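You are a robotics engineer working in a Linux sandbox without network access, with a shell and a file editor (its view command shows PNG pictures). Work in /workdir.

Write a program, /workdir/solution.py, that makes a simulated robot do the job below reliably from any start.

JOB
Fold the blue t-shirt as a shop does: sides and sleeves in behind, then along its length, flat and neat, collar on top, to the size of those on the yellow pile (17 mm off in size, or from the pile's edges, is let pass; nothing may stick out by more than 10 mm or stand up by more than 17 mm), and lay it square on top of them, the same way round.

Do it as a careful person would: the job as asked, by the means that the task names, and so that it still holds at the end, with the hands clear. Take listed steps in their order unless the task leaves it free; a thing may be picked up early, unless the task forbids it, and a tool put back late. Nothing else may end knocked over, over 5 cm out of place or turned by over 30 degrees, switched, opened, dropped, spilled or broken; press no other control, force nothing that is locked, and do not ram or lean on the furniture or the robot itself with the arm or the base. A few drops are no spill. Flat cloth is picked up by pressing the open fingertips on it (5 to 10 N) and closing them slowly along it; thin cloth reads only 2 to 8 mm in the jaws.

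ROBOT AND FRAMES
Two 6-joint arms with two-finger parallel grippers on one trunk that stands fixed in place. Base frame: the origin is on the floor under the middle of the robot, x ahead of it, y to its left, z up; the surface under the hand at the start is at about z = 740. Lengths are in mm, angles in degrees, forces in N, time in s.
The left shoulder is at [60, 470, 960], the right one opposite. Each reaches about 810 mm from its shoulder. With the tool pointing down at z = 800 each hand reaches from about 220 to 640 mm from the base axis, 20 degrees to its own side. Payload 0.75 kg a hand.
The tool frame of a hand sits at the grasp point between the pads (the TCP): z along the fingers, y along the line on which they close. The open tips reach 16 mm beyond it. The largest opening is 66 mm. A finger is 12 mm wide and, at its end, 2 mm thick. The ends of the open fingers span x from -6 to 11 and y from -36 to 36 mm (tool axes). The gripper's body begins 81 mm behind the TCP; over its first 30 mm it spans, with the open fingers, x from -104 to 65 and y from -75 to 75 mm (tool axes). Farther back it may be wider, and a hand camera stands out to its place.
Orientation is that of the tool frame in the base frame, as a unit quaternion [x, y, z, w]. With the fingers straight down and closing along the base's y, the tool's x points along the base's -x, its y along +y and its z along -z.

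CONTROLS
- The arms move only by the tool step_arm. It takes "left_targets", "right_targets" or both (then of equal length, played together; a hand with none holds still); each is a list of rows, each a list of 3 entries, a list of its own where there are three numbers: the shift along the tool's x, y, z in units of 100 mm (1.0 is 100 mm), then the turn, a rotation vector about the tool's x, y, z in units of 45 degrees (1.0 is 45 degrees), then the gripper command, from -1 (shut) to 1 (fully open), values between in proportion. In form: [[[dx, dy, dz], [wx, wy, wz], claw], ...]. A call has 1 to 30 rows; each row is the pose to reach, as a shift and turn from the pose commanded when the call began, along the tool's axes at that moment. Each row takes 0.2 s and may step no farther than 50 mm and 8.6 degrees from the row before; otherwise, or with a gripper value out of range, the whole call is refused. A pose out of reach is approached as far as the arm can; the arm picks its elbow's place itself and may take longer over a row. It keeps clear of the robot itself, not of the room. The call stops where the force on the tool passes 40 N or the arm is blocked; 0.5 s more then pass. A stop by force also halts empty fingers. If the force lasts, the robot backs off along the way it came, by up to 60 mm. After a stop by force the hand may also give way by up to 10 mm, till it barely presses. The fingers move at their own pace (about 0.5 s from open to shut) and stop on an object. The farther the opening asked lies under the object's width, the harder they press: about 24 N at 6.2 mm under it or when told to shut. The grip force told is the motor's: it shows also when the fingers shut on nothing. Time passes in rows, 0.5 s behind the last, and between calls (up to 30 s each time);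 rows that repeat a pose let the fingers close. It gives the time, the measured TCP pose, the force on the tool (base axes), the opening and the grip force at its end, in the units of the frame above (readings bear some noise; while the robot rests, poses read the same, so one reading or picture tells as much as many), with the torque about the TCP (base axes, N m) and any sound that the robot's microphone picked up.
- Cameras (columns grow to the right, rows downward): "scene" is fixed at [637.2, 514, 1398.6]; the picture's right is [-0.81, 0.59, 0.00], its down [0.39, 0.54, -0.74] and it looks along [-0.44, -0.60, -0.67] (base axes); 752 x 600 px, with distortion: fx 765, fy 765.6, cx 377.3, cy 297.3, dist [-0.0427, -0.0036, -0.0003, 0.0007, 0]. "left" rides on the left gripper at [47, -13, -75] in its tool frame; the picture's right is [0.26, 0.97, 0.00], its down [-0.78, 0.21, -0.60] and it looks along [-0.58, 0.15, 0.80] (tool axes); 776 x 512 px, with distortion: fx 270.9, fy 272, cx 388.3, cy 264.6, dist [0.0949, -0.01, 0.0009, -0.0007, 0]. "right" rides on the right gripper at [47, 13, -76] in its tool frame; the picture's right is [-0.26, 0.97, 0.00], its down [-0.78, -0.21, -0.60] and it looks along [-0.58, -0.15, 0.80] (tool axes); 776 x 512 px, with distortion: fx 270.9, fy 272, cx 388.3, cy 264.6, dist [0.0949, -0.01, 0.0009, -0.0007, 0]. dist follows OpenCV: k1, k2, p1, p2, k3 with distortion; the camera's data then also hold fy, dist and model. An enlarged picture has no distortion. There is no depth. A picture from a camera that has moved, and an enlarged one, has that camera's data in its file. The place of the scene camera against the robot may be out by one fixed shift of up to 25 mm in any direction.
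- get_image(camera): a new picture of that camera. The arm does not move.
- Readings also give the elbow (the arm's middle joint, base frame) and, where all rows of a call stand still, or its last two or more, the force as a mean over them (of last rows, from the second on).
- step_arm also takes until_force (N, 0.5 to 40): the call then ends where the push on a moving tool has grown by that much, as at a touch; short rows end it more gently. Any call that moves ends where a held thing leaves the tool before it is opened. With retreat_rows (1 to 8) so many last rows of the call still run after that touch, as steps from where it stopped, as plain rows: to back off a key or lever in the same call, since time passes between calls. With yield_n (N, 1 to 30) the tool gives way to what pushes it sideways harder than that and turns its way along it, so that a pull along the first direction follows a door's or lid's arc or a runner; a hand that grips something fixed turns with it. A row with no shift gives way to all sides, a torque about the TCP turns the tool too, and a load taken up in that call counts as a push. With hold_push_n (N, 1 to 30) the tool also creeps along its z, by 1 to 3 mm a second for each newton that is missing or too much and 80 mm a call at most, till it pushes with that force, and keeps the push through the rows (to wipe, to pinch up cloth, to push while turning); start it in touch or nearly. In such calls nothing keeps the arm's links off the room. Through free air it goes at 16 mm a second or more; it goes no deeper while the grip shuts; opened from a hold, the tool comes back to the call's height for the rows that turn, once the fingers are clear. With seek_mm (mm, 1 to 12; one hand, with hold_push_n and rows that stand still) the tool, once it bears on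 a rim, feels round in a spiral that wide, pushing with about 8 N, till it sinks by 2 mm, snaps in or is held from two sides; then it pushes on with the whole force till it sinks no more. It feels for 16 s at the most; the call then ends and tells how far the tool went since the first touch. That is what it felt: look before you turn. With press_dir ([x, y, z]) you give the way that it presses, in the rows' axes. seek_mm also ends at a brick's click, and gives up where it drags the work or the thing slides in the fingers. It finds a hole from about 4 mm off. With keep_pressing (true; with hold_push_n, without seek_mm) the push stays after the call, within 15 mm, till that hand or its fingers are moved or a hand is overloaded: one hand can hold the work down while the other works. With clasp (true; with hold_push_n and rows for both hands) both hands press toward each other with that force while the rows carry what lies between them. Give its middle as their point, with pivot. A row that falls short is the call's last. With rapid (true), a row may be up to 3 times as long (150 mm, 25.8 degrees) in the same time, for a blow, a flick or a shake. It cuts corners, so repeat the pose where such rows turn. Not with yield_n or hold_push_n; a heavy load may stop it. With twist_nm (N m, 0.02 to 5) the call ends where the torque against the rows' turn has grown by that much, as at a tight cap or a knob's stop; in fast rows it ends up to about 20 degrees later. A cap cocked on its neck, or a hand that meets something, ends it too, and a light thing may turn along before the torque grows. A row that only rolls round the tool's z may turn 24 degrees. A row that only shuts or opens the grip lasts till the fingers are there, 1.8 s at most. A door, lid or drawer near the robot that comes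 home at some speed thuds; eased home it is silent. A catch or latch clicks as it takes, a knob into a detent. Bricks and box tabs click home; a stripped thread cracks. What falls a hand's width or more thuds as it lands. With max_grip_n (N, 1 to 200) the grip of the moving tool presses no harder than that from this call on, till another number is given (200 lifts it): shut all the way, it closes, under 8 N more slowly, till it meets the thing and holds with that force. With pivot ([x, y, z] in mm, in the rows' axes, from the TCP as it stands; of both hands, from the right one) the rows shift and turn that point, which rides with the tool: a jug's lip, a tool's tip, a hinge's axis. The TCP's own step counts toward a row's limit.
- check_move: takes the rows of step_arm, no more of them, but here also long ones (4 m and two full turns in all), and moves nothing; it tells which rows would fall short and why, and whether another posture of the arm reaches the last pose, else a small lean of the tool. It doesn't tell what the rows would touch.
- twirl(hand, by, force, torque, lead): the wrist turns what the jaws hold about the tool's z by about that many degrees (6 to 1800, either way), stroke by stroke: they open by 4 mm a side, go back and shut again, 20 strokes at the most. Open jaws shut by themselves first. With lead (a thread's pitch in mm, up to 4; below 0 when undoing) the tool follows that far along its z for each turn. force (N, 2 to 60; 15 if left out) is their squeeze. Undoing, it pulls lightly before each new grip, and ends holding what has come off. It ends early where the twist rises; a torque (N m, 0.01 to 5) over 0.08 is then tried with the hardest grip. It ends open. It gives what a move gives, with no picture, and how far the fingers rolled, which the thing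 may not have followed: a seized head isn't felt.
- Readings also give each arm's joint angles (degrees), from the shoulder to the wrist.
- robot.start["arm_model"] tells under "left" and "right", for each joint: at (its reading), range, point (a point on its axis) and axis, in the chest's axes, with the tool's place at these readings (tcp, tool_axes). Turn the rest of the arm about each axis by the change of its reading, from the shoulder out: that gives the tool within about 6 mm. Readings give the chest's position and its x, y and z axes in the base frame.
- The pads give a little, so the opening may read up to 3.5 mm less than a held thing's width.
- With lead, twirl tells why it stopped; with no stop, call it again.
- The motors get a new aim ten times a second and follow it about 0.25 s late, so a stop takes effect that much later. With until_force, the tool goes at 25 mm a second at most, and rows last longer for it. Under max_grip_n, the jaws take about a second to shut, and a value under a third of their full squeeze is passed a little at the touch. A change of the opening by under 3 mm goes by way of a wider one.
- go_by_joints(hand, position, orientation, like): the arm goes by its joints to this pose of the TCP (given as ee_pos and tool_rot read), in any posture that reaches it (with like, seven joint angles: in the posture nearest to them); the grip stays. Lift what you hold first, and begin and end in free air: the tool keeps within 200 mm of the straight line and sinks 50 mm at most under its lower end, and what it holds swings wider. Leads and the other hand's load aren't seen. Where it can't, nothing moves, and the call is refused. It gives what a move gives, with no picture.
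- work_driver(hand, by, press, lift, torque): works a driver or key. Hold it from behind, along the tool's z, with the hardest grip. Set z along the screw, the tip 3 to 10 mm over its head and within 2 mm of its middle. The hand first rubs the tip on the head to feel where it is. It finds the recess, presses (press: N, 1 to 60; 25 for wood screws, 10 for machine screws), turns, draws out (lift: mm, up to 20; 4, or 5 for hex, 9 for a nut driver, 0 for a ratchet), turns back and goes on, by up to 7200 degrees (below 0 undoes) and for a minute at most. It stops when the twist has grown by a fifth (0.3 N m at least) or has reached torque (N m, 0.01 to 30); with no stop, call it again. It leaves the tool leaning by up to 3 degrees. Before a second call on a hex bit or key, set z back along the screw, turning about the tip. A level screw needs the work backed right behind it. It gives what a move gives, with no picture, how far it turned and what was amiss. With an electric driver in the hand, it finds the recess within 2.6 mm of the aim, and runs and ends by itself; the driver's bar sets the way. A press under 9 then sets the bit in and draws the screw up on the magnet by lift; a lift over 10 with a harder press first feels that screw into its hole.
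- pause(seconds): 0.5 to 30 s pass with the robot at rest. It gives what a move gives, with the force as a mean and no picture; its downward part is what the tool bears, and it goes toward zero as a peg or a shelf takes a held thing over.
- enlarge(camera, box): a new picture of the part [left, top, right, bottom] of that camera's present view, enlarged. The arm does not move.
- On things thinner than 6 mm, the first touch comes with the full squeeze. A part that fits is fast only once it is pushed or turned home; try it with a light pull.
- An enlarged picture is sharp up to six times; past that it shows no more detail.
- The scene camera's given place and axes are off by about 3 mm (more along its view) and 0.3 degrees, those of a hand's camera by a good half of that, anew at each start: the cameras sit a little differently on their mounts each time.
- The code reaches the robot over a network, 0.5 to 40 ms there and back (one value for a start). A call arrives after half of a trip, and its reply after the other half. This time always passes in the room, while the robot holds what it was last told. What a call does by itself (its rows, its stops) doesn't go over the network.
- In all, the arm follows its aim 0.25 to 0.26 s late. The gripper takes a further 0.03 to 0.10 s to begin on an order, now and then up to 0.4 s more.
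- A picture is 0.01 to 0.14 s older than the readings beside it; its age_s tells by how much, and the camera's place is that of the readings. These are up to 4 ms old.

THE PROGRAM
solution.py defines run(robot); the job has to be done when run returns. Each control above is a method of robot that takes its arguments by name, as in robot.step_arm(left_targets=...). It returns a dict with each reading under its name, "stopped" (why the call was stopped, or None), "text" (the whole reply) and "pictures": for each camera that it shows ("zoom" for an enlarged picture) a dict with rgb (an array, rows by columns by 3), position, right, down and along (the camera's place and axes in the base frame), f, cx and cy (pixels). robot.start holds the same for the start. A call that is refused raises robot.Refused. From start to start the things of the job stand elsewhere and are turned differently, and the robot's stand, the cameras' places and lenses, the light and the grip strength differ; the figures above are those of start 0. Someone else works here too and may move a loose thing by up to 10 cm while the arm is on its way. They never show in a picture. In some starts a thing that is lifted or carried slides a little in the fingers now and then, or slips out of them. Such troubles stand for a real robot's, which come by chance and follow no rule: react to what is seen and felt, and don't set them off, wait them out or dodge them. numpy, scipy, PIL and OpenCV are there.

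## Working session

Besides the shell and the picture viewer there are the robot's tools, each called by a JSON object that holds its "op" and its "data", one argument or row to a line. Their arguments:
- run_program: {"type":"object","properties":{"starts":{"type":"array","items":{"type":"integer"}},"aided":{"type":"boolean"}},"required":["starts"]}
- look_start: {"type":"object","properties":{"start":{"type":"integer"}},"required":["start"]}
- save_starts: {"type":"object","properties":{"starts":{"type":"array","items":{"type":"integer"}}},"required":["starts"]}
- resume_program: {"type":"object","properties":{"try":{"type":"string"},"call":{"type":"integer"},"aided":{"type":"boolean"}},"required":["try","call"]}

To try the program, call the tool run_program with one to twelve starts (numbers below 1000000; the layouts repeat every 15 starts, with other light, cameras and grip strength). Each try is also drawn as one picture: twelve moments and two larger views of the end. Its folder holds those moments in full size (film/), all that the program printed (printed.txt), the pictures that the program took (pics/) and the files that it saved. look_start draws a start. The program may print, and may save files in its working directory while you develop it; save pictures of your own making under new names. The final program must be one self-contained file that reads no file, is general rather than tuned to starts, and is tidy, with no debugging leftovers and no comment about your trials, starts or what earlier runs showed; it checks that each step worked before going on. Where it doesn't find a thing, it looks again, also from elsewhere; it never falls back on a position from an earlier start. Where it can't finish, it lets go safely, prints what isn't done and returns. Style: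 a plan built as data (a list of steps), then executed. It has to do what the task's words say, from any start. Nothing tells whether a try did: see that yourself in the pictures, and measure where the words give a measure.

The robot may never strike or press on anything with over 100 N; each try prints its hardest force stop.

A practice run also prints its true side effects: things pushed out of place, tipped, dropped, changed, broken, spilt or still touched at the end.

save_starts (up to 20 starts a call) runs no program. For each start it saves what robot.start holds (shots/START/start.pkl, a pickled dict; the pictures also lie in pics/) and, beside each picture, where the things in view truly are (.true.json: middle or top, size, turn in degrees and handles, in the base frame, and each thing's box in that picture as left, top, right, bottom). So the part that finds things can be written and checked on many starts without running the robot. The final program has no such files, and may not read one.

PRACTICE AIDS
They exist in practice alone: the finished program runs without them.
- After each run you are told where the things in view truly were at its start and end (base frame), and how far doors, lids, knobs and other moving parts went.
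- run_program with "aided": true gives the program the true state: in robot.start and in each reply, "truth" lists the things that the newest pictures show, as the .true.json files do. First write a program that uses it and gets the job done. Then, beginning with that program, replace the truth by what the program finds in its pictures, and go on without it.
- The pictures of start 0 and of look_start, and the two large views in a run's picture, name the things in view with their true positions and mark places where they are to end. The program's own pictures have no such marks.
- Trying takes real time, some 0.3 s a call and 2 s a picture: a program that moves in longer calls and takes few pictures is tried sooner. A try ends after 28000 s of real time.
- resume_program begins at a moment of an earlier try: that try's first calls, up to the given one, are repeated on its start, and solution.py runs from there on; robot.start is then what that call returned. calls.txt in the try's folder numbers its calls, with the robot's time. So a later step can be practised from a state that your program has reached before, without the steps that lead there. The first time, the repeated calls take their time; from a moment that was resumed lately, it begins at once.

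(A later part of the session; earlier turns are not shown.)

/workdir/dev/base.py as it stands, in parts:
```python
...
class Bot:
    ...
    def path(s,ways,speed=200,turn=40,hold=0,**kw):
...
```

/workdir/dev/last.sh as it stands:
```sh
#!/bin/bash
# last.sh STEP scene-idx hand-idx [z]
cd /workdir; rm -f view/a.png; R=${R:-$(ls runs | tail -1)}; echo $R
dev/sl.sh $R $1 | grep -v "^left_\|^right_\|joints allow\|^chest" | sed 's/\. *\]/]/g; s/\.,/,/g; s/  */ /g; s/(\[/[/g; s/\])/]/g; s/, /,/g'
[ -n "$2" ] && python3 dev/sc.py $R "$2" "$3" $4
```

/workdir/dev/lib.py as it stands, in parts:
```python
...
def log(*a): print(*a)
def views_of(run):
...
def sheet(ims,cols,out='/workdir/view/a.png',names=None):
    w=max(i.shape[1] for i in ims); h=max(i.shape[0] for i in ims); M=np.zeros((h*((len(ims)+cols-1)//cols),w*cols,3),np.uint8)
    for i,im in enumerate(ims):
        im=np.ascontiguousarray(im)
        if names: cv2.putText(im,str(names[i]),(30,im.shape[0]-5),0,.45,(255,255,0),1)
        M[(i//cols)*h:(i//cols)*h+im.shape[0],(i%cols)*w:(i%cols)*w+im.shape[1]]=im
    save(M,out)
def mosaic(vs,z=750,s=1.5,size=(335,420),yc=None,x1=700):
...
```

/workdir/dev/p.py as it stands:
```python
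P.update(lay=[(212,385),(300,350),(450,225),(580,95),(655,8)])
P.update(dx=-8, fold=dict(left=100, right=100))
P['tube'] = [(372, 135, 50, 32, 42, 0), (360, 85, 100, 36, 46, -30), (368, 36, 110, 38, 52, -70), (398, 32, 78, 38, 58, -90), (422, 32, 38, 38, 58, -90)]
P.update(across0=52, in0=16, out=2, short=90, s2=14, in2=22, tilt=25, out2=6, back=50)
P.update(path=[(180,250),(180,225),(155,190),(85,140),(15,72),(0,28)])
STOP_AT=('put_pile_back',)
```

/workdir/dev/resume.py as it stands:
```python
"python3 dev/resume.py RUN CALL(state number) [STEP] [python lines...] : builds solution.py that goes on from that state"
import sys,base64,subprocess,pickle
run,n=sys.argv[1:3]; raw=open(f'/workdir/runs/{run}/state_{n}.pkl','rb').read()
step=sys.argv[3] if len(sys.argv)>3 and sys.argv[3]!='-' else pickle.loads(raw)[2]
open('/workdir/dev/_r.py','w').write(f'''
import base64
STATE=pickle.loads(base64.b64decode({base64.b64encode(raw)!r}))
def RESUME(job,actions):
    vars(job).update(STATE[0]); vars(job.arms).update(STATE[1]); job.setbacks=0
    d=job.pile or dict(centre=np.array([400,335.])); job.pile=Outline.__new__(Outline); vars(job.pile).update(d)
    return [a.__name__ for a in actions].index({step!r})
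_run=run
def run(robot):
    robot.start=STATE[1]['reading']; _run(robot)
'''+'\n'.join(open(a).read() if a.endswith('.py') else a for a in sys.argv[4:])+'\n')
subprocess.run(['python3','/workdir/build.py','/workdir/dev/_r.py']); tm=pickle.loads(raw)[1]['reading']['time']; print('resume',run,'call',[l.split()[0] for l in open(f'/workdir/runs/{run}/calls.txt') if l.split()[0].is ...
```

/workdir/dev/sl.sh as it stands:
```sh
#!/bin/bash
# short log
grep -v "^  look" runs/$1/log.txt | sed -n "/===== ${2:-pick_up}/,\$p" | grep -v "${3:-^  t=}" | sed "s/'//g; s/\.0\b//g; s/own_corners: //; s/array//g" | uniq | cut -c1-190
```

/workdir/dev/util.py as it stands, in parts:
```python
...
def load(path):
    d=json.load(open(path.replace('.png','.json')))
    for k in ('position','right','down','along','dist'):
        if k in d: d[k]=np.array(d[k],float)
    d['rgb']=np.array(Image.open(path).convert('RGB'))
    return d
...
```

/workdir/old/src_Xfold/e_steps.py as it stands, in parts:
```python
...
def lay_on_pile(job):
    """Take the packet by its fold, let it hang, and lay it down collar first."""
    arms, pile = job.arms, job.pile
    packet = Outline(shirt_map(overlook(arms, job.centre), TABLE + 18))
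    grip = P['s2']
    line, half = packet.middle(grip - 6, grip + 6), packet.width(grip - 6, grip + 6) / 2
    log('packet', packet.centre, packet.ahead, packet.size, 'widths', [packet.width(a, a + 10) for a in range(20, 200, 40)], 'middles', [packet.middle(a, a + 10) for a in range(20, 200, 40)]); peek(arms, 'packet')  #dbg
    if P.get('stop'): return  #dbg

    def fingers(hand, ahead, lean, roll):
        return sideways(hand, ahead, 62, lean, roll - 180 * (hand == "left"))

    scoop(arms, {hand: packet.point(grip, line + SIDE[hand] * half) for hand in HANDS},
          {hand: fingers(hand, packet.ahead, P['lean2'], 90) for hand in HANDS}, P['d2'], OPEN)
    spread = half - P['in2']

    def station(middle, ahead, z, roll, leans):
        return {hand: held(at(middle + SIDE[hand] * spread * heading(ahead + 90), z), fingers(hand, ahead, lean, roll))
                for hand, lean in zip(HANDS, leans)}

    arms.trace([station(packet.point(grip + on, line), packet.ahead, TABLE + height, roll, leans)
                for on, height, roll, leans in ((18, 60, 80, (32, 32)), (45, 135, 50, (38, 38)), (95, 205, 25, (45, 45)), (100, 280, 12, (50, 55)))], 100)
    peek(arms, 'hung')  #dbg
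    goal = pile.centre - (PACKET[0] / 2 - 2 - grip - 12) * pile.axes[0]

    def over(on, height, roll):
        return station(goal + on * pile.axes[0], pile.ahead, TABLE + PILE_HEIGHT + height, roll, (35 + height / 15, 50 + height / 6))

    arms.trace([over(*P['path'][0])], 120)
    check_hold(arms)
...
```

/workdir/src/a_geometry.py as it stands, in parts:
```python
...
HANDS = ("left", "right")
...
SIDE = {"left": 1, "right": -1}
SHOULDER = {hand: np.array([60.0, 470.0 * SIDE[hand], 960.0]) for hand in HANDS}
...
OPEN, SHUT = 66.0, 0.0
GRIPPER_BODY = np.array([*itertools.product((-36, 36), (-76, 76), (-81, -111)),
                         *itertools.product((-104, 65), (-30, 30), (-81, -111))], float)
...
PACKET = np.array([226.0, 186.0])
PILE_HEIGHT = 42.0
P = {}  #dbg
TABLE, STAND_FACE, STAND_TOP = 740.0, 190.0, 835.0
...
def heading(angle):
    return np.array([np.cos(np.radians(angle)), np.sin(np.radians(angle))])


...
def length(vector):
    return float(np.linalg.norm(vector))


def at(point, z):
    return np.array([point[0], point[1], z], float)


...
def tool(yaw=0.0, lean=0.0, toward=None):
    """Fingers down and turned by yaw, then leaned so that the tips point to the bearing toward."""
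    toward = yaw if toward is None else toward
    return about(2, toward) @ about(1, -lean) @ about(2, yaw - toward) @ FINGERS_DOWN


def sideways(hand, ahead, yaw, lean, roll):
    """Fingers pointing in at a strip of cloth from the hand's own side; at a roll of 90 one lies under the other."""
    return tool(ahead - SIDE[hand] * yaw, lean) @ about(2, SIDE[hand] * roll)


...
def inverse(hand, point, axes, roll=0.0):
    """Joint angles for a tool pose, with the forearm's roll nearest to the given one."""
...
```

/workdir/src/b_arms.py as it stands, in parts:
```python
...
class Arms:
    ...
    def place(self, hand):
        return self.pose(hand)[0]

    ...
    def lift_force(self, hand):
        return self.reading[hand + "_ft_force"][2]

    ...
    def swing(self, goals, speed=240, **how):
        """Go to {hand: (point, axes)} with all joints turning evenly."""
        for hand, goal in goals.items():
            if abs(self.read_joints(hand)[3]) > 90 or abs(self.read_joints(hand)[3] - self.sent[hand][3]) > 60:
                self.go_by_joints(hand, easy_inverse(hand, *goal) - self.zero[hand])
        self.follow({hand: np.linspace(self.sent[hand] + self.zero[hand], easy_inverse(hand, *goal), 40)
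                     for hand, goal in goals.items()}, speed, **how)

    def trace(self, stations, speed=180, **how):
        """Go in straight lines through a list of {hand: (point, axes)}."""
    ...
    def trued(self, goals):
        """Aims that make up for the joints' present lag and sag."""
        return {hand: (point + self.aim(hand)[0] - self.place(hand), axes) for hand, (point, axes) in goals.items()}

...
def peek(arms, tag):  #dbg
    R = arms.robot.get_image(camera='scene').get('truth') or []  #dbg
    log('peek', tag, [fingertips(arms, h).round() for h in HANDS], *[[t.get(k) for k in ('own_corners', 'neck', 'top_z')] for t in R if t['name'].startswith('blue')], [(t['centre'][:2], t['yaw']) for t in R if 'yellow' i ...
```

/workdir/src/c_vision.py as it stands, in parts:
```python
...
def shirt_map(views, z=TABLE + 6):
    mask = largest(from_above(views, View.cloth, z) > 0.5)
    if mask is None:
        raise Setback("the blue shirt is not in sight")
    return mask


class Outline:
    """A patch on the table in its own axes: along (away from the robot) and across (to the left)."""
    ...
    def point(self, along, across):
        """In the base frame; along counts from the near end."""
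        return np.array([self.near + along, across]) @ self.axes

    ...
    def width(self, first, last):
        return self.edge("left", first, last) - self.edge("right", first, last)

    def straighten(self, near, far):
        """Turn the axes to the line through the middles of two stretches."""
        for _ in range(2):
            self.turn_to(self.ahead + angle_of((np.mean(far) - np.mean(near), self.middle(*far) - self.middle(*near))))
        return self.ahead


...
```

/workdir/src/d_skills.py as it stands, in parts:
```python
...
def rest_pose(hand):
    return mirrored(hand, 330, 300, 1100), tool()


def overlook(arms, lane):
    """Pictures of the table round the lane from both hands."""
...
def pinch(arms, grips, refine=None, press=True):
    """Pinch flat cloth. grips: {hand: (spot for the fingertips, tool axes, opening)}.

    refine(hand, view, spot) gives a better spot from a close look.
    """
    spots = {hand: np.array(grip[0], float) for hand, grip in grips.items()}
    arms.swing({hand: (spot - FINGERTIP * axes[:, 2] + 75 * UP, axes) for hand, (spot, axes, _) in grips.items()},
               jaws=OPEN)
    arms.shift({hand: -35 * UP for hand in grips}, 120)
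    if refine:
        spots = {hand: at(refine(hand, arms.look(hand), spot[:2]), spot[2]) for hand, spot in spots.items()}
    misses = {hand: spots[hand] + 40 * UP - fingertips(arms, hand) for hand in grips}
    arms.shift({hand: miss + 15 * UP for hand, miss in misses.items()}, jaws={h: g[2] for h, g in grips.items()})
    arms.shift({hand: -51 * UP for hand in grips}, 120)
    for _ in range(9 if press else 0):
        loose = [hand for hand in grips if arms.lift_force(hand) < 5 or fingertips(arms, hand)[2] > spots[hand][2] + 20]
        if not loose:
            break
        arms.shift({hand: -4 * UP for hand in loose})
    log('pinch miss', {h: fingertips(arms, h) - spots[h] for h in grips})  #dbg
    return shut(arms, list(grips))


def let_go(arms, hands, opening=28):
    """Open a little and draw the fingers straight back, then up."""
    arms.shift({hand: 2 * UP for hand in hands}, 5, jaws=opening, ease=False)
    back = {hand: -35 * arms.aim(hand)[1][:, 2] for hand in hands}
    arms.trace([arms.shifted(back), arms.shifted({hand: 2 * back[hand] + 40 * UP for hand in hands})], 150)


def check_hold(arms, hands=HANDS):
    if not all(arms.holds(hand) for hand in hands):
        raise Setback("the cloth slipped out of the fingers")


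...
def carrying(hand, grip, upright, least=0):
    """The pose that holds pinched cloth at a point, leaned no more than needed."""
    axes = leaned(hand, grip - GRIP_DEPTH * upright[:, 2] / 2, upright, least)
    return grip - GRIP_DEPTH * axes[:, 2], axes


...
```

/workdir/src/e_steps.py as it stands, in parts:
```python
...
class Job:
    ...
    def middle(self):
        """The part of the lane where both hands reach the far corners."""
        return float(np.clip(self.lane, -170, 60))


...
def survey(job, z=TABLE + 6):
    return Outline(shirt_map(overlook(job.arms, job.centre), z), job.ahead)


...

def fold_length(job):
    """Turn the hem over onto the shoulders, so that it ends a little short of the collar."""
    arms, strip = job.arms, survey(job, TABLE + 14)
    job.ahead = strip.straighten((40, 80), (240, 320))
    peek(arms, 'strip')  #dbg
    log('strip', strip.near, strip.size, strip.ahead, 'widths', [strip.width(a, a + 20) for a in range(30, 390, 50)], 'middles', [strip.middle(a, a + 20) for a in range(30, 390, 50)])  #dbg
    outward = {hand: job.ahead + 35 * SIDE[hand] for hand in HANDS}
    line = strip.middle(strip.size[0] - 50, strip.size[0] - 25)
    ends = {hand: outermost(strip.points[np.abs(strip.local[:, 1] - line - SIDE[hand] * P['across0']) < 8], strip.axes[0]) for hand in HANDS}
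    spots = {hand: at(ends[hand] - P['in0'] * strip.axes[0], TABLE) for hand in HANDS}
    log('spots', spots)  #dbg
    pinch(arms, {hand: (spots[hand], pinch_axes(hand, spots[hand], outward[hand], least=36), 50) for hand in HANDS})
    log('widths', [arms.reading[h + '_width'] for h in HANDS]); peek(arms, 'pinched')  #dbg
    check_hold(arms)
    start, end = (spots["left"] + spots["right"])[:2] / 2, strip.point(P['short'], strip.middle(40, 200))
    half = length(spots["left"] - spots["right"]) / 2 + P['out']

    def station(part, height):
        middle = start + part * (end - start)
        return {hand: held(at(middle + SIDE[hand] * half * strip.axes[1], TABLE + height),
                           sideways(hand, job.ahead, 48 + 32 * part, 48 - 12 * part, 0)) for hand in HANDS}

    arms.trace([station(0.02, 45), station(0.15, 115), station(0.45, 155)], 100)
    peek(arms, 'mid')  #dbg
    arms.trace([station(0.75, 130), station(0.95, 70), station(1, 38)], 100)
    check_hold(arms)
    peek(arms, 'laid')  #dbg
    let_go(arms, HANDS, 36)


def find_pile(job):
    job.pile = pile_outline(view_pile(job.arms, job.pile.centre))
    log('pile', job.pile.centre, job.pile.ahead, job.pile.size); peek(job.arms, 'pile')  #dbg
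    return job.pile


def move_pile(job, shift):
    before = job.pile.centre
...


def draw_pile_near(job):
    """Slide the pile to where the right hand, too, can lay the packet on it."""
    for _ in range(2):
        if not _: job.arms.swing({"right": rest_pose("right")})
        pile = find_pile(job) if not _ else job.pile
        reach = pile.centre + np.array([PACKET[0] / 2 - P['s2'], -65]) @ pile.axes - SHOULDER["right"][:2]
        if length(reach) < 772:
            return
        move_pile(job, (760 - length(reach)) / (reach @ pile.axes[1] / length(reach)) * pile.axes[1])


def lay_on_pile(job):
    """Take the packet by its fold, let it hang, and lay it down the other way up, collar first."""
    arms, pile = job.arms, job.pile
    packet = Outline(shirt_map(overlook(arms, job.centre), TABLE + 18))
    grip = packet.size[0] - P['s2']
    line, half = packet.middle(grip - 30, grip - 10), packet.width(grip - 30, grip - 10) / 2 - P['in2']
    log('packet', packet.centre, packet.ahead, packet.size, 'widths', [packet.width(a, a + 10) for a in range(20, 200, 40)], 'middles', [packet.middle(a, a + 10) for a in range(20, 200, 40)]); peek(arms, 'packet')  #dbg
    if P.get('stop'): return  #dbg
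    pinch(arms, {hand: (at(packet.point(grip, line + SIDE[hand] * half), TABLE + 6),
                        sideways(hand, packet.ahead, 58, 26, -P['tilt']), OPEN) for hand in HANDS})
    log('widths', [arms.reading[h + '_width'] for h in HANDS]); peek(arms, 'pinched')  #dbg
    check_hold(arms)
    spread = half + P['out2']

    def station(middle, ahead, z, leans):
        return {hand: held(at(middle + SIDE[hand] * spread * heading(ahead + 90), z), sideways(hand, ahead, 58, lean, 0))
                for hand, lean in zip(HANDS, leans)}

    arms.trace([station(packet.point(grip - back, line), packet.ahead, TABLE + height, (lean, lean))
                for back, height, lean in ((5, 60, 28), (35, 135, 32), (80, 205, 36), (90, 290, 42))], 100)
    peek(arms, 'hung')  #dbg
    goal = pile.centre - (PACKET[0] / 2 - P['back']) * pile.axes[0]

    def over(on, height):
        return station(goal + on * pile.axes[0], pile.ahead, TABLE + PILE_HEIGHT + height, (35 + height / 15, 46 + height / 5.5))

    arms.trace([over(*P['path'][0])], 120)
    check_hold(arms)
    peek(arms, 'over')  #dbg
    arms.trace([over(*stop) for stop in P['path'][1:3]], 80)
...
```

View /workdir/view/a.png

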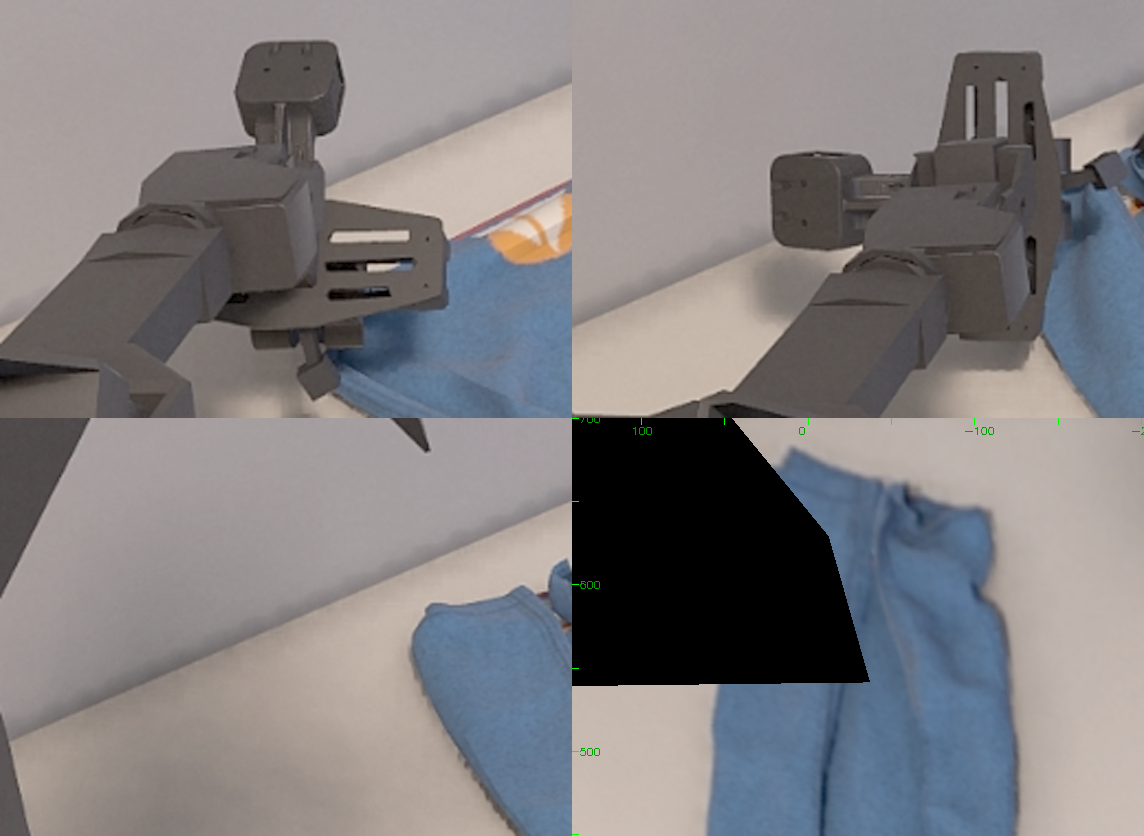

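```bash
cd /workdir; cp -r src old/src_Y2; python3 - <<'E'
s=open('src/e_steps.py').read()
a=s.index('def fold_length'); b=s.index('def find_pile')
s=s[:a]+'''def fold_length(job):
    """Turn the shoulders over onto the hem, so that the collar ends on top and a little beyond it."""
    arms, strip = job.arms, survey(job, TABLE + 12)
    job.ahead = strip.straighten((40, 80), (240, 320))
    peek(arms, 'strip')  #dbg
    log('strip', strip.near, strip.size, strip.ahead, 'widths', [strip.width(a, a + 20) for a in range(30, 390, 50)], 'middles', [strip.middle(a, a + 20) for a in range(30, 390, 50)])  #dbg
    line, half = strip.middle(36, 60), strip.width(36, 60) / 2 - P['in0']
    pinch(arms, {hand: (at(strip.point(P['s0'], line + SIDE[hand] * half), TABLE),
                        sideways(hand, job.ahead, P['yaw0'], 0, 0), P['open0']) for hand in HANDS})
    log('widths', [arms.reading[h + '_width'] for h in HANDS]); peek(arms, 'pinched')  #dbg
    check_hold(arms)

    def station(along, height):
        return {hand: carrying(hand, at(strip.point(along, line + SIDE[hand] * (half + P['out'])), TABLE + height),
                               sideways(hand, job.ahead, P['yaw0'], 0, 0)) for hand in HANDS}

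    arms.trace([station(*stop) for stop in P['arc'][:3]], 100)
    peek(arms, 'mid')  #dbg
    arms.trace([station(*stop) for stop in P['arc'][3:-1]], 100)
    arms.trace([arms.trued(station(*P['arc'][-1]))], 60)
    check_hold(arms)
    peek(arms, 'laid')  #dbg
    let_go(arms, HANDS, 36)


'''+s[b:]
a=s.index("    grip = packet.size[0] - P['s2']"); b=s.index("    peek(arms, 'hung')")
s=s[:a]+'''    grip = P['s2']
    line, half = packet.middle(24, 44), packet.width(24, 44) / 2 - P['in2']
    log('packet', packet.centre, packet.ahead, packet.size, 'widths', [packet.width(a, a + 10) for a in range(20, 200, 40)], 'middles', [packet.middle(a, a + 10) for a in range(20, 200, 40)]); peek(arms, 'packet')  #dbg
    if P.get('stop'): return  #dbg

    def grips(middle, ahead, z, spread, tilt=0):
        return {hand: carrying(hand, at(middle + SIDE[hand] * spread * heading(ahead + 90), z),
                               tool(ahead + SIDE[hand] * P['yaw2'], tilt, ahead + SIDE[hand] * (P['yaw2'] - 90)))
                for hand in HANDS}

    pinch(arms, {hand: (at(packet.point(grip, line + SIDE[hand] * half), TABLE + 6), axes, OPEN)
                 for hand, (_, axes) in grips(packet.point(grip, line), packet.ahead, TABLE, half, -P['tilt']).items()})
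    log('widths', [arms.reading[h + '_width'] for h in HANDS]); peek(arms, 'pinched')  #dbg
    check_hold(arms)
    spread = half + P['out2']
    arms.trace([grips(packet.point(grip + on, line), packet.ahead, TABLE + height, spread)
                for on, height in ((5, 60), (35, 135), (80, 210), (90, 300))], 100)
'''+s[b:]
s=s.replace("return station(goal + on * pile.axes[0], pile.ahead, TABLE + PILE_HEIGHT + height, (35 + height / 15, 46 + height / 5.5))","return grips(goal + on * pile.axes[0], pile.ahead, TABLE + PILE_HEIGHT + height, spread)")
open('src/e_steps.py','w').write(s)
E
cat >> dev/p.py <<'E'
P.update(s0=34, in0=16, yaw0=100, open0=44, out=3, arc=[(40,60),(70,130),(150,190),(240,185),(320,135),(365,75),(385,34)])
P.update(yaw2=55, tilt=15)
E
python3 - <<'E'
import sys; sys.path.insert(0,'/workdir/dev')
from lib import *
for h,pts in (('left',[(480,50,745),(560,50,1040),(490,320,1032),(460,320,970),(330,320,810)]),('right',[(480,-90,745),(560,-90,1040),(490,180,1032),(460,180,970),(330,180,810)])):
  for yaw in (55,-125):
    for p in pts:
        t=-15 if p[2]<750 else 0
        try:
            q,a=carrying(h,np.array(p,float),tool(SIDE[h]*yaw,t,SIDE[h]*(yaw-90) if yaw>0 else SIDE[h]*(yaw+90)))
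            print(h,yaw,p,inverse(h,q,a).round(),a[:,2].round(2), (q+GRIPPER_BODY@a.T).min(0).round())
        except Setback as e: print(e)
for h,pts in (('left',[(280,60,745),(400,60,930),(630,45,775)]),):
  for yaw in (100,75):
    for p in pts:
        q,a=carrying(h,np.array(p,float),sideways(h,0,yaw,0,0)); print(h,yaw,p,inverse(h,q,a).round(),a[:,2].round(2), (q+GRIPPER_BODY@a.T).min(0).round())
E
```

```text
left 55 (480, 50, 745) [-44.  57.  56.  -3.  58. -97.] [ 0.1 -0.1 -1. ] [388.  -9. 823.]
left 55 (560, 50, 1040) [-40.  33.  54.   0.  51. -95.] [ 0.5 -0.4 -0.7] [ 428.   25. 1056.]
left 55 (490, 320, 1032) [-19.  19.  67.   0.  94. -74.] [ 0.  0. -1.] [ 407.  247. 1125.]
left 55 (460, 320, 970) [-21.  14.  86.   0.  80. -76.] [ 0.  0. -1.] [ 377.  247. 1063.]
left 55 (330, 320, 810) [-29.  10. 129.   0.  42. -84.] [ 0.  0. -1.] [247. 247. 903.]
left -125 (480, 50, 745) [-44.  57.  56.  -3.  58.  83.] [ 0.1 -0.1 -1. ] [385. -38. 823.]
left -125 (560, 50, 1040) [-40.  33.  54.   0.  51.  85.] [ 0.5 -0.4 -0.7] [ 417.   -6. 1056.]
left -125 (490, 320, 1032) [-19.  19.  67.   0.  94. 106.] [ 0.  0. -1.] [ 406.  218. 1125.]
left -125 (460, 320, 970) [-21.  14.  86.   0.  80. 104.] [ 0.  0. -1.] [ 376.  218. 1063.]
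left -125 (330, 320, 810) [-29.  10. 129.   0.  42.  96.] [ 0.  0. -1.] [246. 218. 903.]
right 55 (480, -90, 745) [41. 57. 55.  2. 66. 95.] [-0.  0. -1.] [ 398. -197.  834.]
right 55 (560, -90, 1040) [37. 31. 55. -0. 59. 92.] [ 0.5  0.4 -0.8] [ 431. -232. 1070.]
right 55 (490, 180, 1032) [ 57.  52.  44.  -0.   4. 112.] [ 0.5  0.8 -0.2] [363.  18. 966.]
right 55 (460, 180, 970) [ 58.  51.  49.  -0.  12. 113.] [ 0.5  0.8 -0.4] [336.  17. 927.]
right 55 (330, 180, 810) [ 67.  56.  55.   0.  27. 122.] [ 0.3  0.6 -0.7] [220.  21. 823.]
right -125 (480, -90, 745) [ 41.  57.  55.   2.  66. -85.] [-0.  0. -1.] [ 396. -168.  835.]
right -125 (560, -90, 1040) [ 37.  31.  55.  -0.  59. -88.] [ 0.5  0.4 -0.8] [ 422. -200. 1070.]
right -125 (490, 180, 1032) [ 57.  52.  44.  -0.   4. -68.] [ 0.5  0.8 -0.2] [334.  40. 966.]
right -125 (460, 180, 970) [ 58.  51.  49.  -0.  12. -67.] [ 0.5  0.8 -0.4] [311.  41. 927.]
right -125 (330, 180, 810) [ 67.  56.  55.   0.  27. -58.] [ 0.3  0.6 -0.7] [211.  48. 823.]
left 100 (280, 60, 745) [-62.  40.  91.   0.  49.  38.] [ 0.  0. -1.] [199. -48. 838.]
left 100 (400, 60, 930) [-50.  38.  55.   0.  87.  50.] [ 0.  0. -1.] [ 319.  -48. 1023.]
left 100 (630, 45, 775) [-37.  60.  56.   0.  17.  63.] [ 0.6 -0.4 -0.7] [491.  -9. 779.]
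left 75 (280, 60, 745) [-62.  40.  91.   0.  49.  13.] [ 0.  0. -1.] [197. -48. 838.]
left 75 (400, 60, 930) [-50.  38.  55.   0.  87.  25.] [ 0.  0. -1.] [ 317.  -48. 1023.]
left 75 (630, 45, 775) [-37.  60.  56.   0.  17.  38.] [ 0.6 -0.4 -0.7] [495. -12. 785.]
```

```bash
cd /workdir; sed -i "s/sideways(hand, job.ahead, P\['yaw0'\], 0, 0)/sideways(hand, job.ahead, P['yaw0'], -12, 0)/" src/e_steps.py; sed -i 's/yaw0=100/yaw0=-75/' dev/p.py; python3 dev/resume.py 076_start7 19 fold_length dev/p.py
```

```text
resume 076_start7 call ['157'] fold_length
```

{"op": "resume_program", "data": {
  "try": "076_start7",
  "call": 157,
  "aided": true
}}

```text
start 7: the program ran to its end; ended at 392 s after 70 calls; force stops 0; side effects: tee pile was pushed out of place; picture: runs/077_start7/film.png
truly, at the start (base frame, mm): blue t-shirt middle [423.0, 50.0, 768.0], its own corners (two of the hem, then the upper outer ends) [[493.0, 16.0, 742.0], [396.0, 16.0, 741.0], [459.0, 129.0, 741.0], [460.0, 83.0, 777.0]], the middle of its top edge [447.0, 87.0, 769.0], 22% lying open; folded yellow t-shirt middle [399.0, 338.0, 771.0], turned -90.0 degrees; folded yellow t-shirt middle [409.0, 341.0, 750.0], turned -93.0 degrees; red tape gun middle [539.0, -306.0, 769.0], turned 10.0 degrees
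truly, at the end (base frame, mm): blue t-shirt middle [400.0, 237.0, 793.0], its own corners (two of the hem, then the upper outer ends) [[504.0, 240.0, 798.0], [495.0, 289.0, 792.0], [452.0, 301.0, 791.0], [404.0, 185.0, 791.0]], the middle of its top edge [496.0, 220.0, 805.0], 29% lying open; folded yellow t-shirt middle [401.0, 227.0, 771.0], turned -91.0 degrees; brown carton left wall middle [345.0, -455.0, 749.0], turned to 2.0 degrees (shut 90.0, open 0.0); brown carton left bottom flap middle [255.0, -455.0, 749.0], turned to 0.0 degrees (shut 90.0, open 0.0); folded yellow t-shirt middle [411.0, 228.0, 750.0], turned -93.0 degrees; brown carton left top flap middle [435.0, -455.0, 749.0], turned to 0.0 degrees (shut 90.0, open 0.0); red tape gun middle [539.0, -306.0, 769.0], turned 10.0 degrees; brown carton middle [345.0, -490.0, 742.0], turned -90.0 degrees; brown carton front bottom flap middle [251.0, -490.0, 742.0], turned to 0.0 degrees (shut 90.0, open 0.0); brown carton front top flap middle [439.0, -490.0, 742.0], turned to 0.0 degrees (shut 90.0, open 0.0)
truly, parts that move: brown carton left wall turns from 90 (shut) to 0 (open) degrees: 2 at the start, 2 to 2 on the way, 2 at the end; brown carton left bottom flap turns from 90 (shut) to 0 (open) degrees: 0 at the start, 0 to 0 on the way, 0 at the end; brown carton left top flap turns from 90 (shut) to 0 (open) degrees: 0 at the start, 0 to 0 on the way, 0 at the end; brown carton front top flap turns from 90 (shut) to 0 (open) degrees: 0 at the start, 0 to 0 on the way, 0 at the end; light switch rocker turns from -7 (shut) to 7 (open) degrees: 7 at the start, 7 to 7 on the way, 7 at the end; brown carton front bottom flap turns from 90 (shut) to 0 (open) degrees: 0 at the start, 0 to 0 on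 the way, 0 at the end; door lever turns from 0 (shut) to 40 (open) degrees: -0 at the start, -0 to -0 on the way, -0 at the end
```

```bash
cd /workdir; dev/last.sh fold_length "[1,2,3,-8,-6,-5,-4,-1]" "[[-2,-1]]" 800 | grep -v truth | cut -c1-220
```

```text
077_start7
===== fold_length call 1 t 274.6
peek strip [[ 296,134,1152],[ 297,-199,1157]] [[[638,-52,773],[664,-20,752],[333,29,759],[364,-47,761]],[263,-5,742],776] []
strip 243.4 [433.4 190.2] -3.7 widths [175.6,178.5,182.7,185,184.4,178.5,168.3,151.9] middles [5.1,2.9,1.5,1.9,1.4,5.6,8.8,10.5]
pinch miss {left: [-0.5,-0. ,1.5],right: [1.4,0.7,5.5]}
widths [8.5,2]
peek pinched [[281,58,742],[275,-84,745]] [[[633,-43,773],[655,-18,752],[318,31,760],[345,-47,761]],[255,-6,747],777] [[399,338],-90)]
peek mid [[393,55,916],[382,-98,918]] [[[627,-41,772],[647,-17,752],[444,61,821],[425,-71,800]],[375,-13,922],936] [[399,338],-90)]
peek laid [[632,36,768],[ 625,-110,771]] [[[645,-37,766],[658,-17,753],[612,3,747],[538,-82,749]],[613,-30,782],789] [[399,338],-90)]
===== draw_pile_near call 22 t 321.9
pile [396. 333] 0 [218. 180]
peek pile [[ 335,378,1118],[ 331,-302,1077]] [[[647,-38,762],[658,-19,753],[612,3,749],[537,-82,749]],[653,-47,761],789] [[399,338],-90)]
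pushed [393.2 322. 749.8] [396. 316.8]
pile [397. 223] 0 [216. 184]
peek pile [[ 327,375,1117],[ 330,-302,1077]] [[[647,-38,762],[658,-19,753],[612,3,749],[537,-82,749]],[653,-47,761],789] [[401,227],-91)]
===== lay_on_pile call 38 t 347.4
packet [575.5 -36.4] -5.5 [220.8 191.4] widths [185.6,185,181.4,175.8,171.3] middles [19.4,21.6,23.3,24.3,14.2]
peek packet [[ 296,138,1159],[ 297,-199,1156]] [[[647,-38,762],[658,-19,753],[612,3,749],[537,-82,749]],[653,-47,761],789] [[401,227],-91)]
pinch miss {left: [-0.7,1.4,-3.1],right: [ 0.2,-0.5,5.4]}
widths [7.5,7.7]
peek pinched [[488,40,745],[473,-96,750]] [[[633,-35,763],[645,-17,752],[597,6,750],[525,-83,749]],[641,-46,762],789] [[401,227],-91)]
peek hung [[ 572,31,1000],[ 558,-105,1006]] [[[596,-28,817],[603,22,829],[594,34,883],[569,-80,929]],[613,-38,850],1022] [[401,227],-91)]
peek over [[ 509,289,1008],[ 508,151,1011]] [[[531,236,824],[532,289,831],[524,300,883],[514,183,937]],[536,214,853],1034] [[401,227],-91)]
peek touch [[487,293,953],[485,152,953]] [[[524,240,788],[516,288,785],[500,304,827],[486,183,879]],[520,218,797],979] [[401,227],-91)]
peek low [[346,295,844],[344,150,845]] [[[505,240,799],[496,287,791],[455,301,791],[404,186,792]],[501,221,806],870] [[401,227],-91)]
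miss {left: [ 1.9,-3. ,6.3],right: [-3.1,1.7,0.8]}
peek laid [[336,297,812],[332,149,807]] [[[504,240,798],[497,288,791],[454,301,791],[403,186,791]],[497,221,806],839] [[401,227],-91)]
done [6. 3] [208. 230]
peek done [[ 332,265,1116],[ 331,-297,1079]] [[[504,240,798],[495,289,792],[452,301,791],[404,185,791]],[496,220,805],822] [[401,227],-91)]
===== put_pile_back call 71 t 391.8
```

View /workdir/view/a.png

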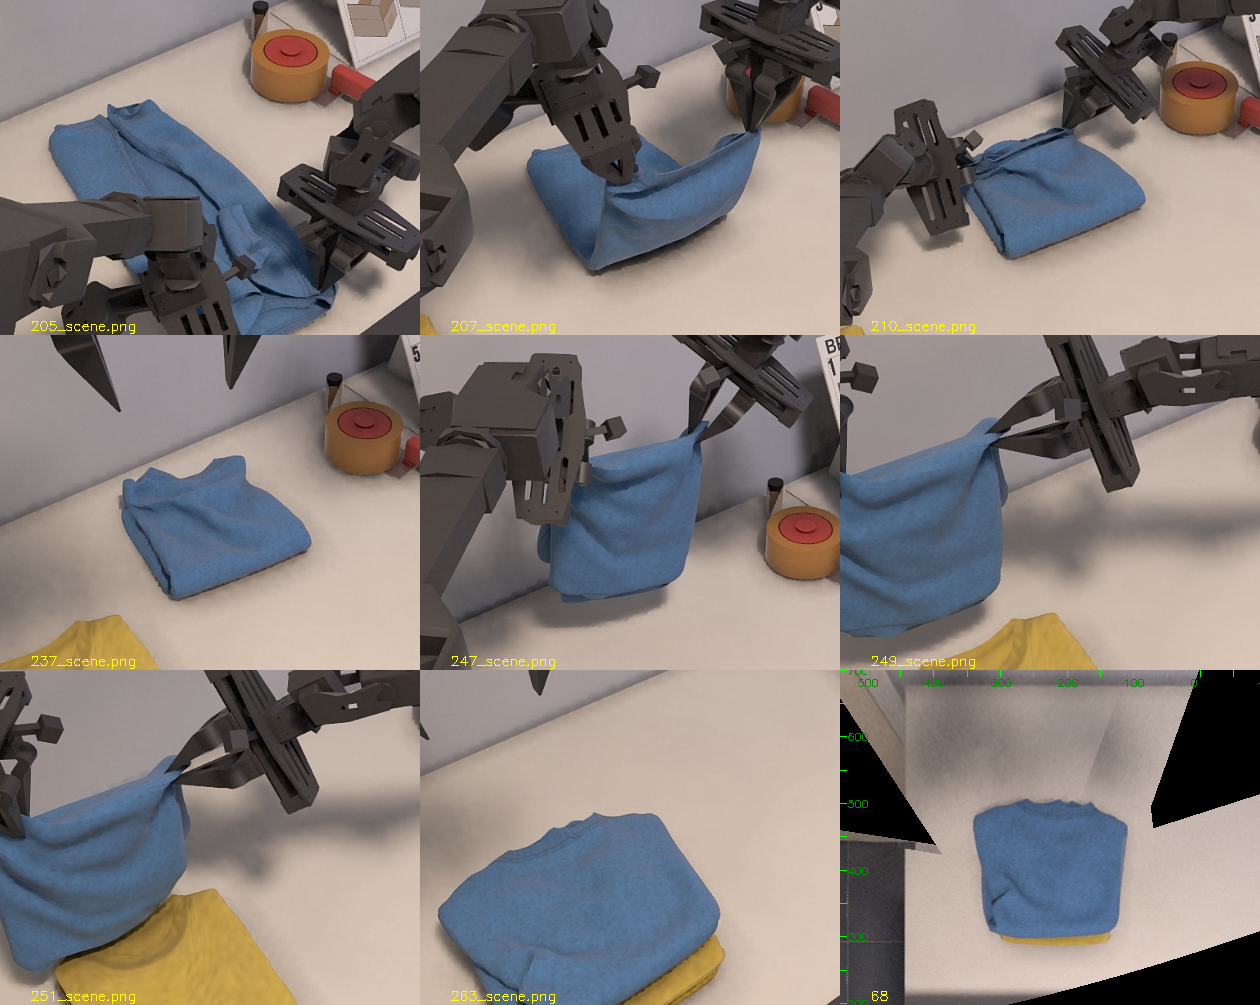

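```bash
cd /workdir; cp -r src old/src_X2; cp old/src_Y2/*.py src/; python3 - <<'E'
s=open('src/e_steps.py').read()
a=s.index("def draw_pile_near"); b=s.index("    arms.swing({\"right\": rest_pose(\"right\")})\n    done")
s=s[:a]+'''def draw_pile_near(job):
    """Slide the pile to where the right hand, too, can lay the packet on it."""
    for _ in range(2):
        if not _: job.arms.swing({"right": rest_pose("right")})
        pile = find_pile(job) if not _ else job.pile
        reach = pile.centre + np.array([PACKET[0] / 2 - 40, -60]) @ pile.axes - SHOULDER["right"][:2]
        if length(reach) < 765:
            return
        move_pile(job, (755 - length(reach)) / (reach @ pile.axes[1] / length(reach)) * pile.axes[1])


def lay_on_pile(job):
    """Take collar and hem together, let the packet hang, and lay it down the other way up, fold first."""
    arms, pile = job.arms, job.pile
    packet = Outline(shirt_map(overlook(arms, job.centre), TABLE + 14))
    grip = P['s2']
    line, half = packet.middle(40, 100), P['half2']
    log('packet', packet.centre, packet.ahead, packet.size, 'widths', [packet.width(a, a + 10) for a in range(20, 200, 40)], 'middles', [packet.middle(a, a + 10) for a in range(20, 200, 40)]); peek(arms, 'packet')  #dbg
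    if P.get('stop'): return  #dbg

    def grips(middle, ahead, z, spread):
        return {hand: carrying(hand, at(middle + SIDE[hand] * spread * heading(ahead + 90), z),
                               sideways(hand, ahead, P['yaw2'], P['lean2'], 0)) for hand in HANDS}

    pinch(arms, {hand: (at(packet.point(grip, line + SIDE[hand] * half), TABLE + 4), axes, OPEN)
                 for hand, (_, axes) in grips(packet.point(grip, line), packet.ahead, TABLE + 10, half).items()})
    log('widths', [arms.reading[h + '_width'] for h in HANDS]); peek(arms, 'pinched')  #dbg
    check_hold(arms)
    spread = half + P['out2']
    arms.trace([grips(packet.point(grip + on, line), packet.ahead, TABLE + height, spread)
                for on, height in ((5, 60), (35, 130), (80, 195), (90, 270))], 100)
    peek(arms, 'hung')  #dbg
    goal = pile.centre + (PACKET[0] / 2 - P['back']) * pile.axes[0]

    def over(short, height):
        return grips(goal - short * pile.axes[0], pile.ahead, TABLE + PILE_HEIGHT + height, spread)

    arms.trace([over(*P['path'][0])], 120)
    check_hold(arms)
    peek(arms, 'over')  #dbg
    arms.trace([arms.trued(over(*stop)) for stop in P['path'][1:3]], 80)
    peek(arms, 'touch')  #dbg
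    arms.trace([arms.trued(over(*stop)) for stop in P['path'][3:-1]], 80)
    peek(arms, 'low')  #dbg
    last = over(*P['path'][-1])
    arms.trace([arms.trued(last)], 50)
    log('miss', {h: arms.place(h) - last[h][0] for h in HANDS}); peek(arms, 'laid')  #dbg
    let_go(arms, HANDS, 50)
'''+s[b:]
open('src/e_steps.py','w').write(s)
s=open('src/d_skills.py').read()
s=s.replace("arms.lift_force(hand) < 5 or","arms.lift_force(hand) < 8 or")
open('src/d_skills.py','w').write(s)
E
cat > dev/p.py <<'E'
P.update(lay=[(212,385),(300,350),(450,225),(580,95),(655,8)])
P.update(dx=-8, fold=dict(left=100, right=100))
P['tube'] = [(372, 135, 50, 32, 42, 0), (360, 85, 100, 36, 46, -30), (365, 36, 110, 38, 52, -70), (388, 32, 78, 38, 58, -90), (405, 32, 36, 38, 58, -90)]
P.update(across0=52, in0=20, out=2, short=72, s2=52, half2=62, yaw2=-85, lean2=-14, out2=3, back=50)
P.update(path=[(175,240),(175,190),(155,160),(85,125),(20,70),(0,36)])
STOP_AT=('put_pile_back',)
E
python3 dev/resume.py 073_start7 32 fold_sides dev/p.py
```

```text
resume 073_start7 call ['139'] fold_sides
```

{"op": "resume_program", "data": {
  "try": "073_start7",
  "call": 139,
  "aided": true
}}

```text
start 7: the program ran to its end; ended at 363 s after 78 calls; force stops 0; side effects: tee pile was pushed out of place; boat tee is still touched; picture: runs/078_start7/film.png
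truly, at the start (base frame, mm): blue t-shirt middle [423.0, 50.0, 768.0], its own corners (two of the hem, then the upper outer ends) [[493.0, 16.0, 742.0], [396.0, 16.0, 741.0], [459.0, 129.0, 741.0], [460.0, 83.0, 777.0]], the middle of its top edge [447.0, 87.0, 769.0], 22% lying open; folded yellow t-shirt middle [399.0, 338.0, 771.0], turned -90.0 degrees; folded yellow t-shirt middle [409.0, 341.0, 750.0], turned -93.0 degrees; red tape gun middle [539.0, -306.0, 769.0], turned 10.0 degrees
truly, at the end (base frame, mm): blue t-shirt middle [402.0, 236.0, 820.0], its own corners (two of the hem, then the upper outer ends) [[395.0, 157.0, 850.0], [405.0, 252.0, 876.0], [435.0, 275.0, 828.0], [386.0, 211.0, 806.0]], the middle of its top edge [384.0, 224.0, 848.0], 14% lying open; folded yellow t-shirt middle [400.0, 232.0, 771.0], turned -90.0 degrees; folded yellow t-shirt middle [410.0, 233.0, 750.0], turned -93.0 degrees
truly, parts that move: brown carton left wall turns from 90 (shut) to 0 (open) degrees: 2 at the start, 2 to 2 on the way, 2 at the end; brown carton left bottom flap turns from 90 (shut) to 0 (open) degrees: 0 at the start, 0 to 0 on the way, 0 at the end; light switch rocker turns from -7 (shut) to 7 (open) degrees: 7 at the start, 7 to 7 on the way, 7 at the end; brown carton left top flap turns from 90 (shut) to 0 (open) degrees: 0 at the start, 0 to 0 on the way, 0 at the end; brown carton front top flap turns from 90 (shut) to 0 (open) degrees: 0 at the start, 0 to 0 on the way, 0 at the end; brown carton front bottom flap turns from 90 (shut) to 0 (open) degrees: 0 at the start, 0 to 0 on the way, 0 at the end; door lever turns from 0 (shut) to 40 (open) degrees: -0 at the start, -0 to -0 on the way, -0 at the end
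lay the packet on the pile: the right hand does not reach [457. 161. 824.]
```

```bash
cd /workdir; dev/last.sh fold_sides "[2,4,-8,-7,-6,-4,-2,-1]" "[[-2,-1]]" 800 | grep -v truth | cut -c1-220
```

```text
078_start7
===== fold_sides call 1 t 241.9
pinch miss {left: [ 3.5,-0.7,4.1],right: [2.7,0.2,6.2]}
widths [2.7,2.7] [222.9 -18.6] [613.8 -25.3] -0.9
peek pinched [[611,113,743],[ 626,-163,747]] [[[626,-157,749],[618,113,753],[307,31,753],[346,-50,760]],[244,-10,742],787] [[399,338],-90)]
peek taut [[629,5,775],[627,-58,778]] [[[625,-51,777],[633,15,779],[316,25,759],[354,-48,760]],[251,-11,742],792] [[399,338],-90)]
===== fold_length call 19 t 270.4
peek strip [[ 298,135,1152],[ 299,-198,1155]] [[[621,-58,765],[649,-8,756],[316,25,759],[354,-48,760]],[251,-11,742],782] []
strip 233.7 [426.4 186.8] -1.6 widths [176.3,179.8,178.6,180.1,178.1,169.1,156.2,143.9] middles [-10.2,-12.8,-14.4,-14,-13.6,-11.7,-10.8,-10.5]
spots {left: [640. ,21.9,740],right: [629.9,-78.4,740]}
pinch miss {left: [ 4.7,-1.8,8.3],right: [ 4.2,0.7,12.1]}
widths [3.6,4.1]
peek pinched [[645,19,749],[634,-74,753]] [[[636,-56,762],[653,-3,753],[330,23,759],[367,-50,761]],[264,-13,742],780] [[399,338],-90)]
peek mid [[486,29,872],[485,-80,875]] [[[485,-61,883],[483,5,869],[330,23,759],[367,-50,761]],[264,-13,742],899] [[399,338],-90)]
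peek laid [[310,31,774],[309,-76,777]] [[[300,-63,779],[304,6,770],[326,26,748],[362,-51,758]],[264,-13,742],798] [[399,338],-90)]
===== draw_pile_near call 40 t 297.9
pile [395. 333] 0 [216. 180]
peek pile [[ 332,376,1118],[ 328,-299,1074]] [[[269,-67,767],[289,-2,773],[325,24,752],[363,-51,758]],[264,-13,742],801] [[399,338],-90)]
pushed [390.9 327.5 748] [395. 323.3]
pile [395.3 229] -1.1 [217.4 184]
peek pile [[ 328,374,1118],[ 329,-299,1076]] [[[269,-67,767],[289,-2,773],[325,24,752],[363,-51,758]],[264,-13,742],801] [[400,232],-90)]
===== lay_on_pile call 56 t 323.5
packet [350.3 -26.5] -1.5 [209.9 188.2] widths [170.1,179.9,182.2,182.1,180] middles [-9.6,-15.5,-15.6,-16.4,-18.3]
peek packet [[ 294,135,1150],[ 295,-200,1157]] [[[269,-67,767],[289,-2,773],[325,24,752],[363,-51,758]],[264,-13,742],801] [[400,232],-90)]
pinch miss {left: [ 1.4,-1.3,1.4],right: [-0.3,1.1,5.7]}
widths [8.2,6.5]
peek pinched [[301,36,746],[299,-83,749]] [[[282,-67,783],[276,0,778],[309,23,745],[344,-52,758]],[256,-13,749],813] [[400,232],-90)]
peek hung [[382,39,996],[381,-88,990]] [[[363,-69,1022],[358,3,1026],[384,28,986],[384,-50,929]],[337,-24,1006],1054] [[400,232],-90)]
peek over [[ 283,292,1012],[ 280,166,1002]] [[[252,164,1027],[257,255,1042],[283,280,1000],[283,212,938]],[235,225,1009],1069] [[400,232],-90)]
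peek touch [[304,296,944],[300,172,945]] [[[272,172,970],[278,260,973],[305,284,931],[301,213,876]],[254,231,944],1007] [[400,232],-90)]
peek low [[431,287,843],[430,168,845]] [[[395,157,850],[405,252,876],[435,275,828],[386,211,806]],[384,224,848],901] [[400,232],-90)]
SETBACK the right hand does not reach [457. 161. 824]
```

View /workdir/view/a.png

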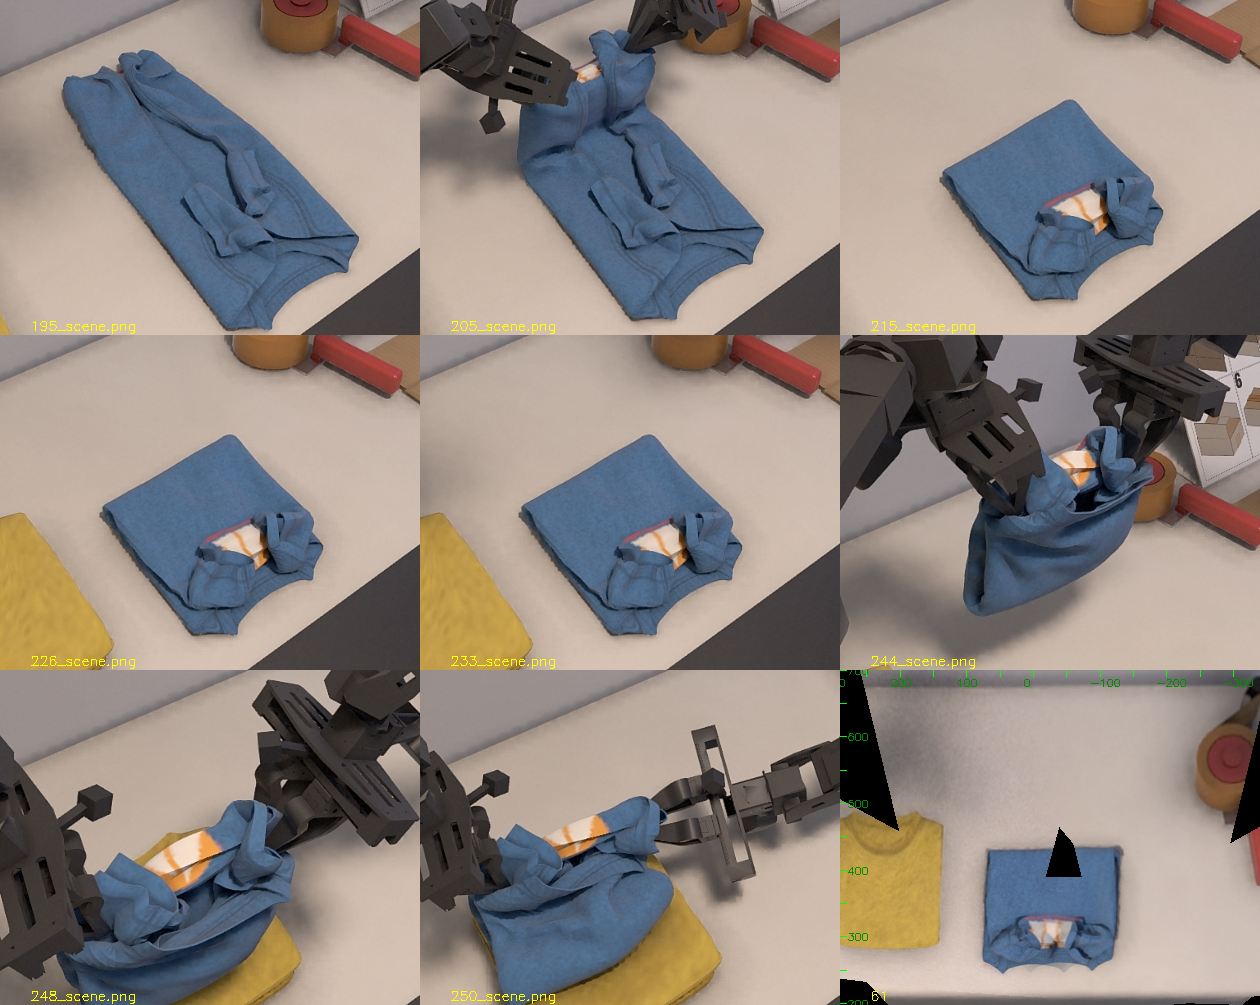

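```bash
cd /workdir; python3 -c "
import sys; sys.path.insert(0,'dev')
from lib import *
ims=[]
for r,g in (('068_start7',[-2,-1]),('077_start7',[-2,-1]),('067_start7',[-2,-1])):
    V=views_of('/workdir/runs/'+r); ims.append(np.uint8(255*(mosaic([V[i] for i in g],795,s=1,size=(335,420),x1=560)/255.)**.6))
for r in ('068_start7','077_start7','067_start7'):
    fs=sorted(glob.glob('runs/%s/pics/*scene.png'%r)); im=load(fs[-1])['rgb'][330:600,250:590]; ims.append(np.uint8(255*(cv2.resize(im,(420,335),interpolation=cv2.INTER_CUBIC)/255.)**.6))
sheet(ims,3)"
```

```text
(no output)
```

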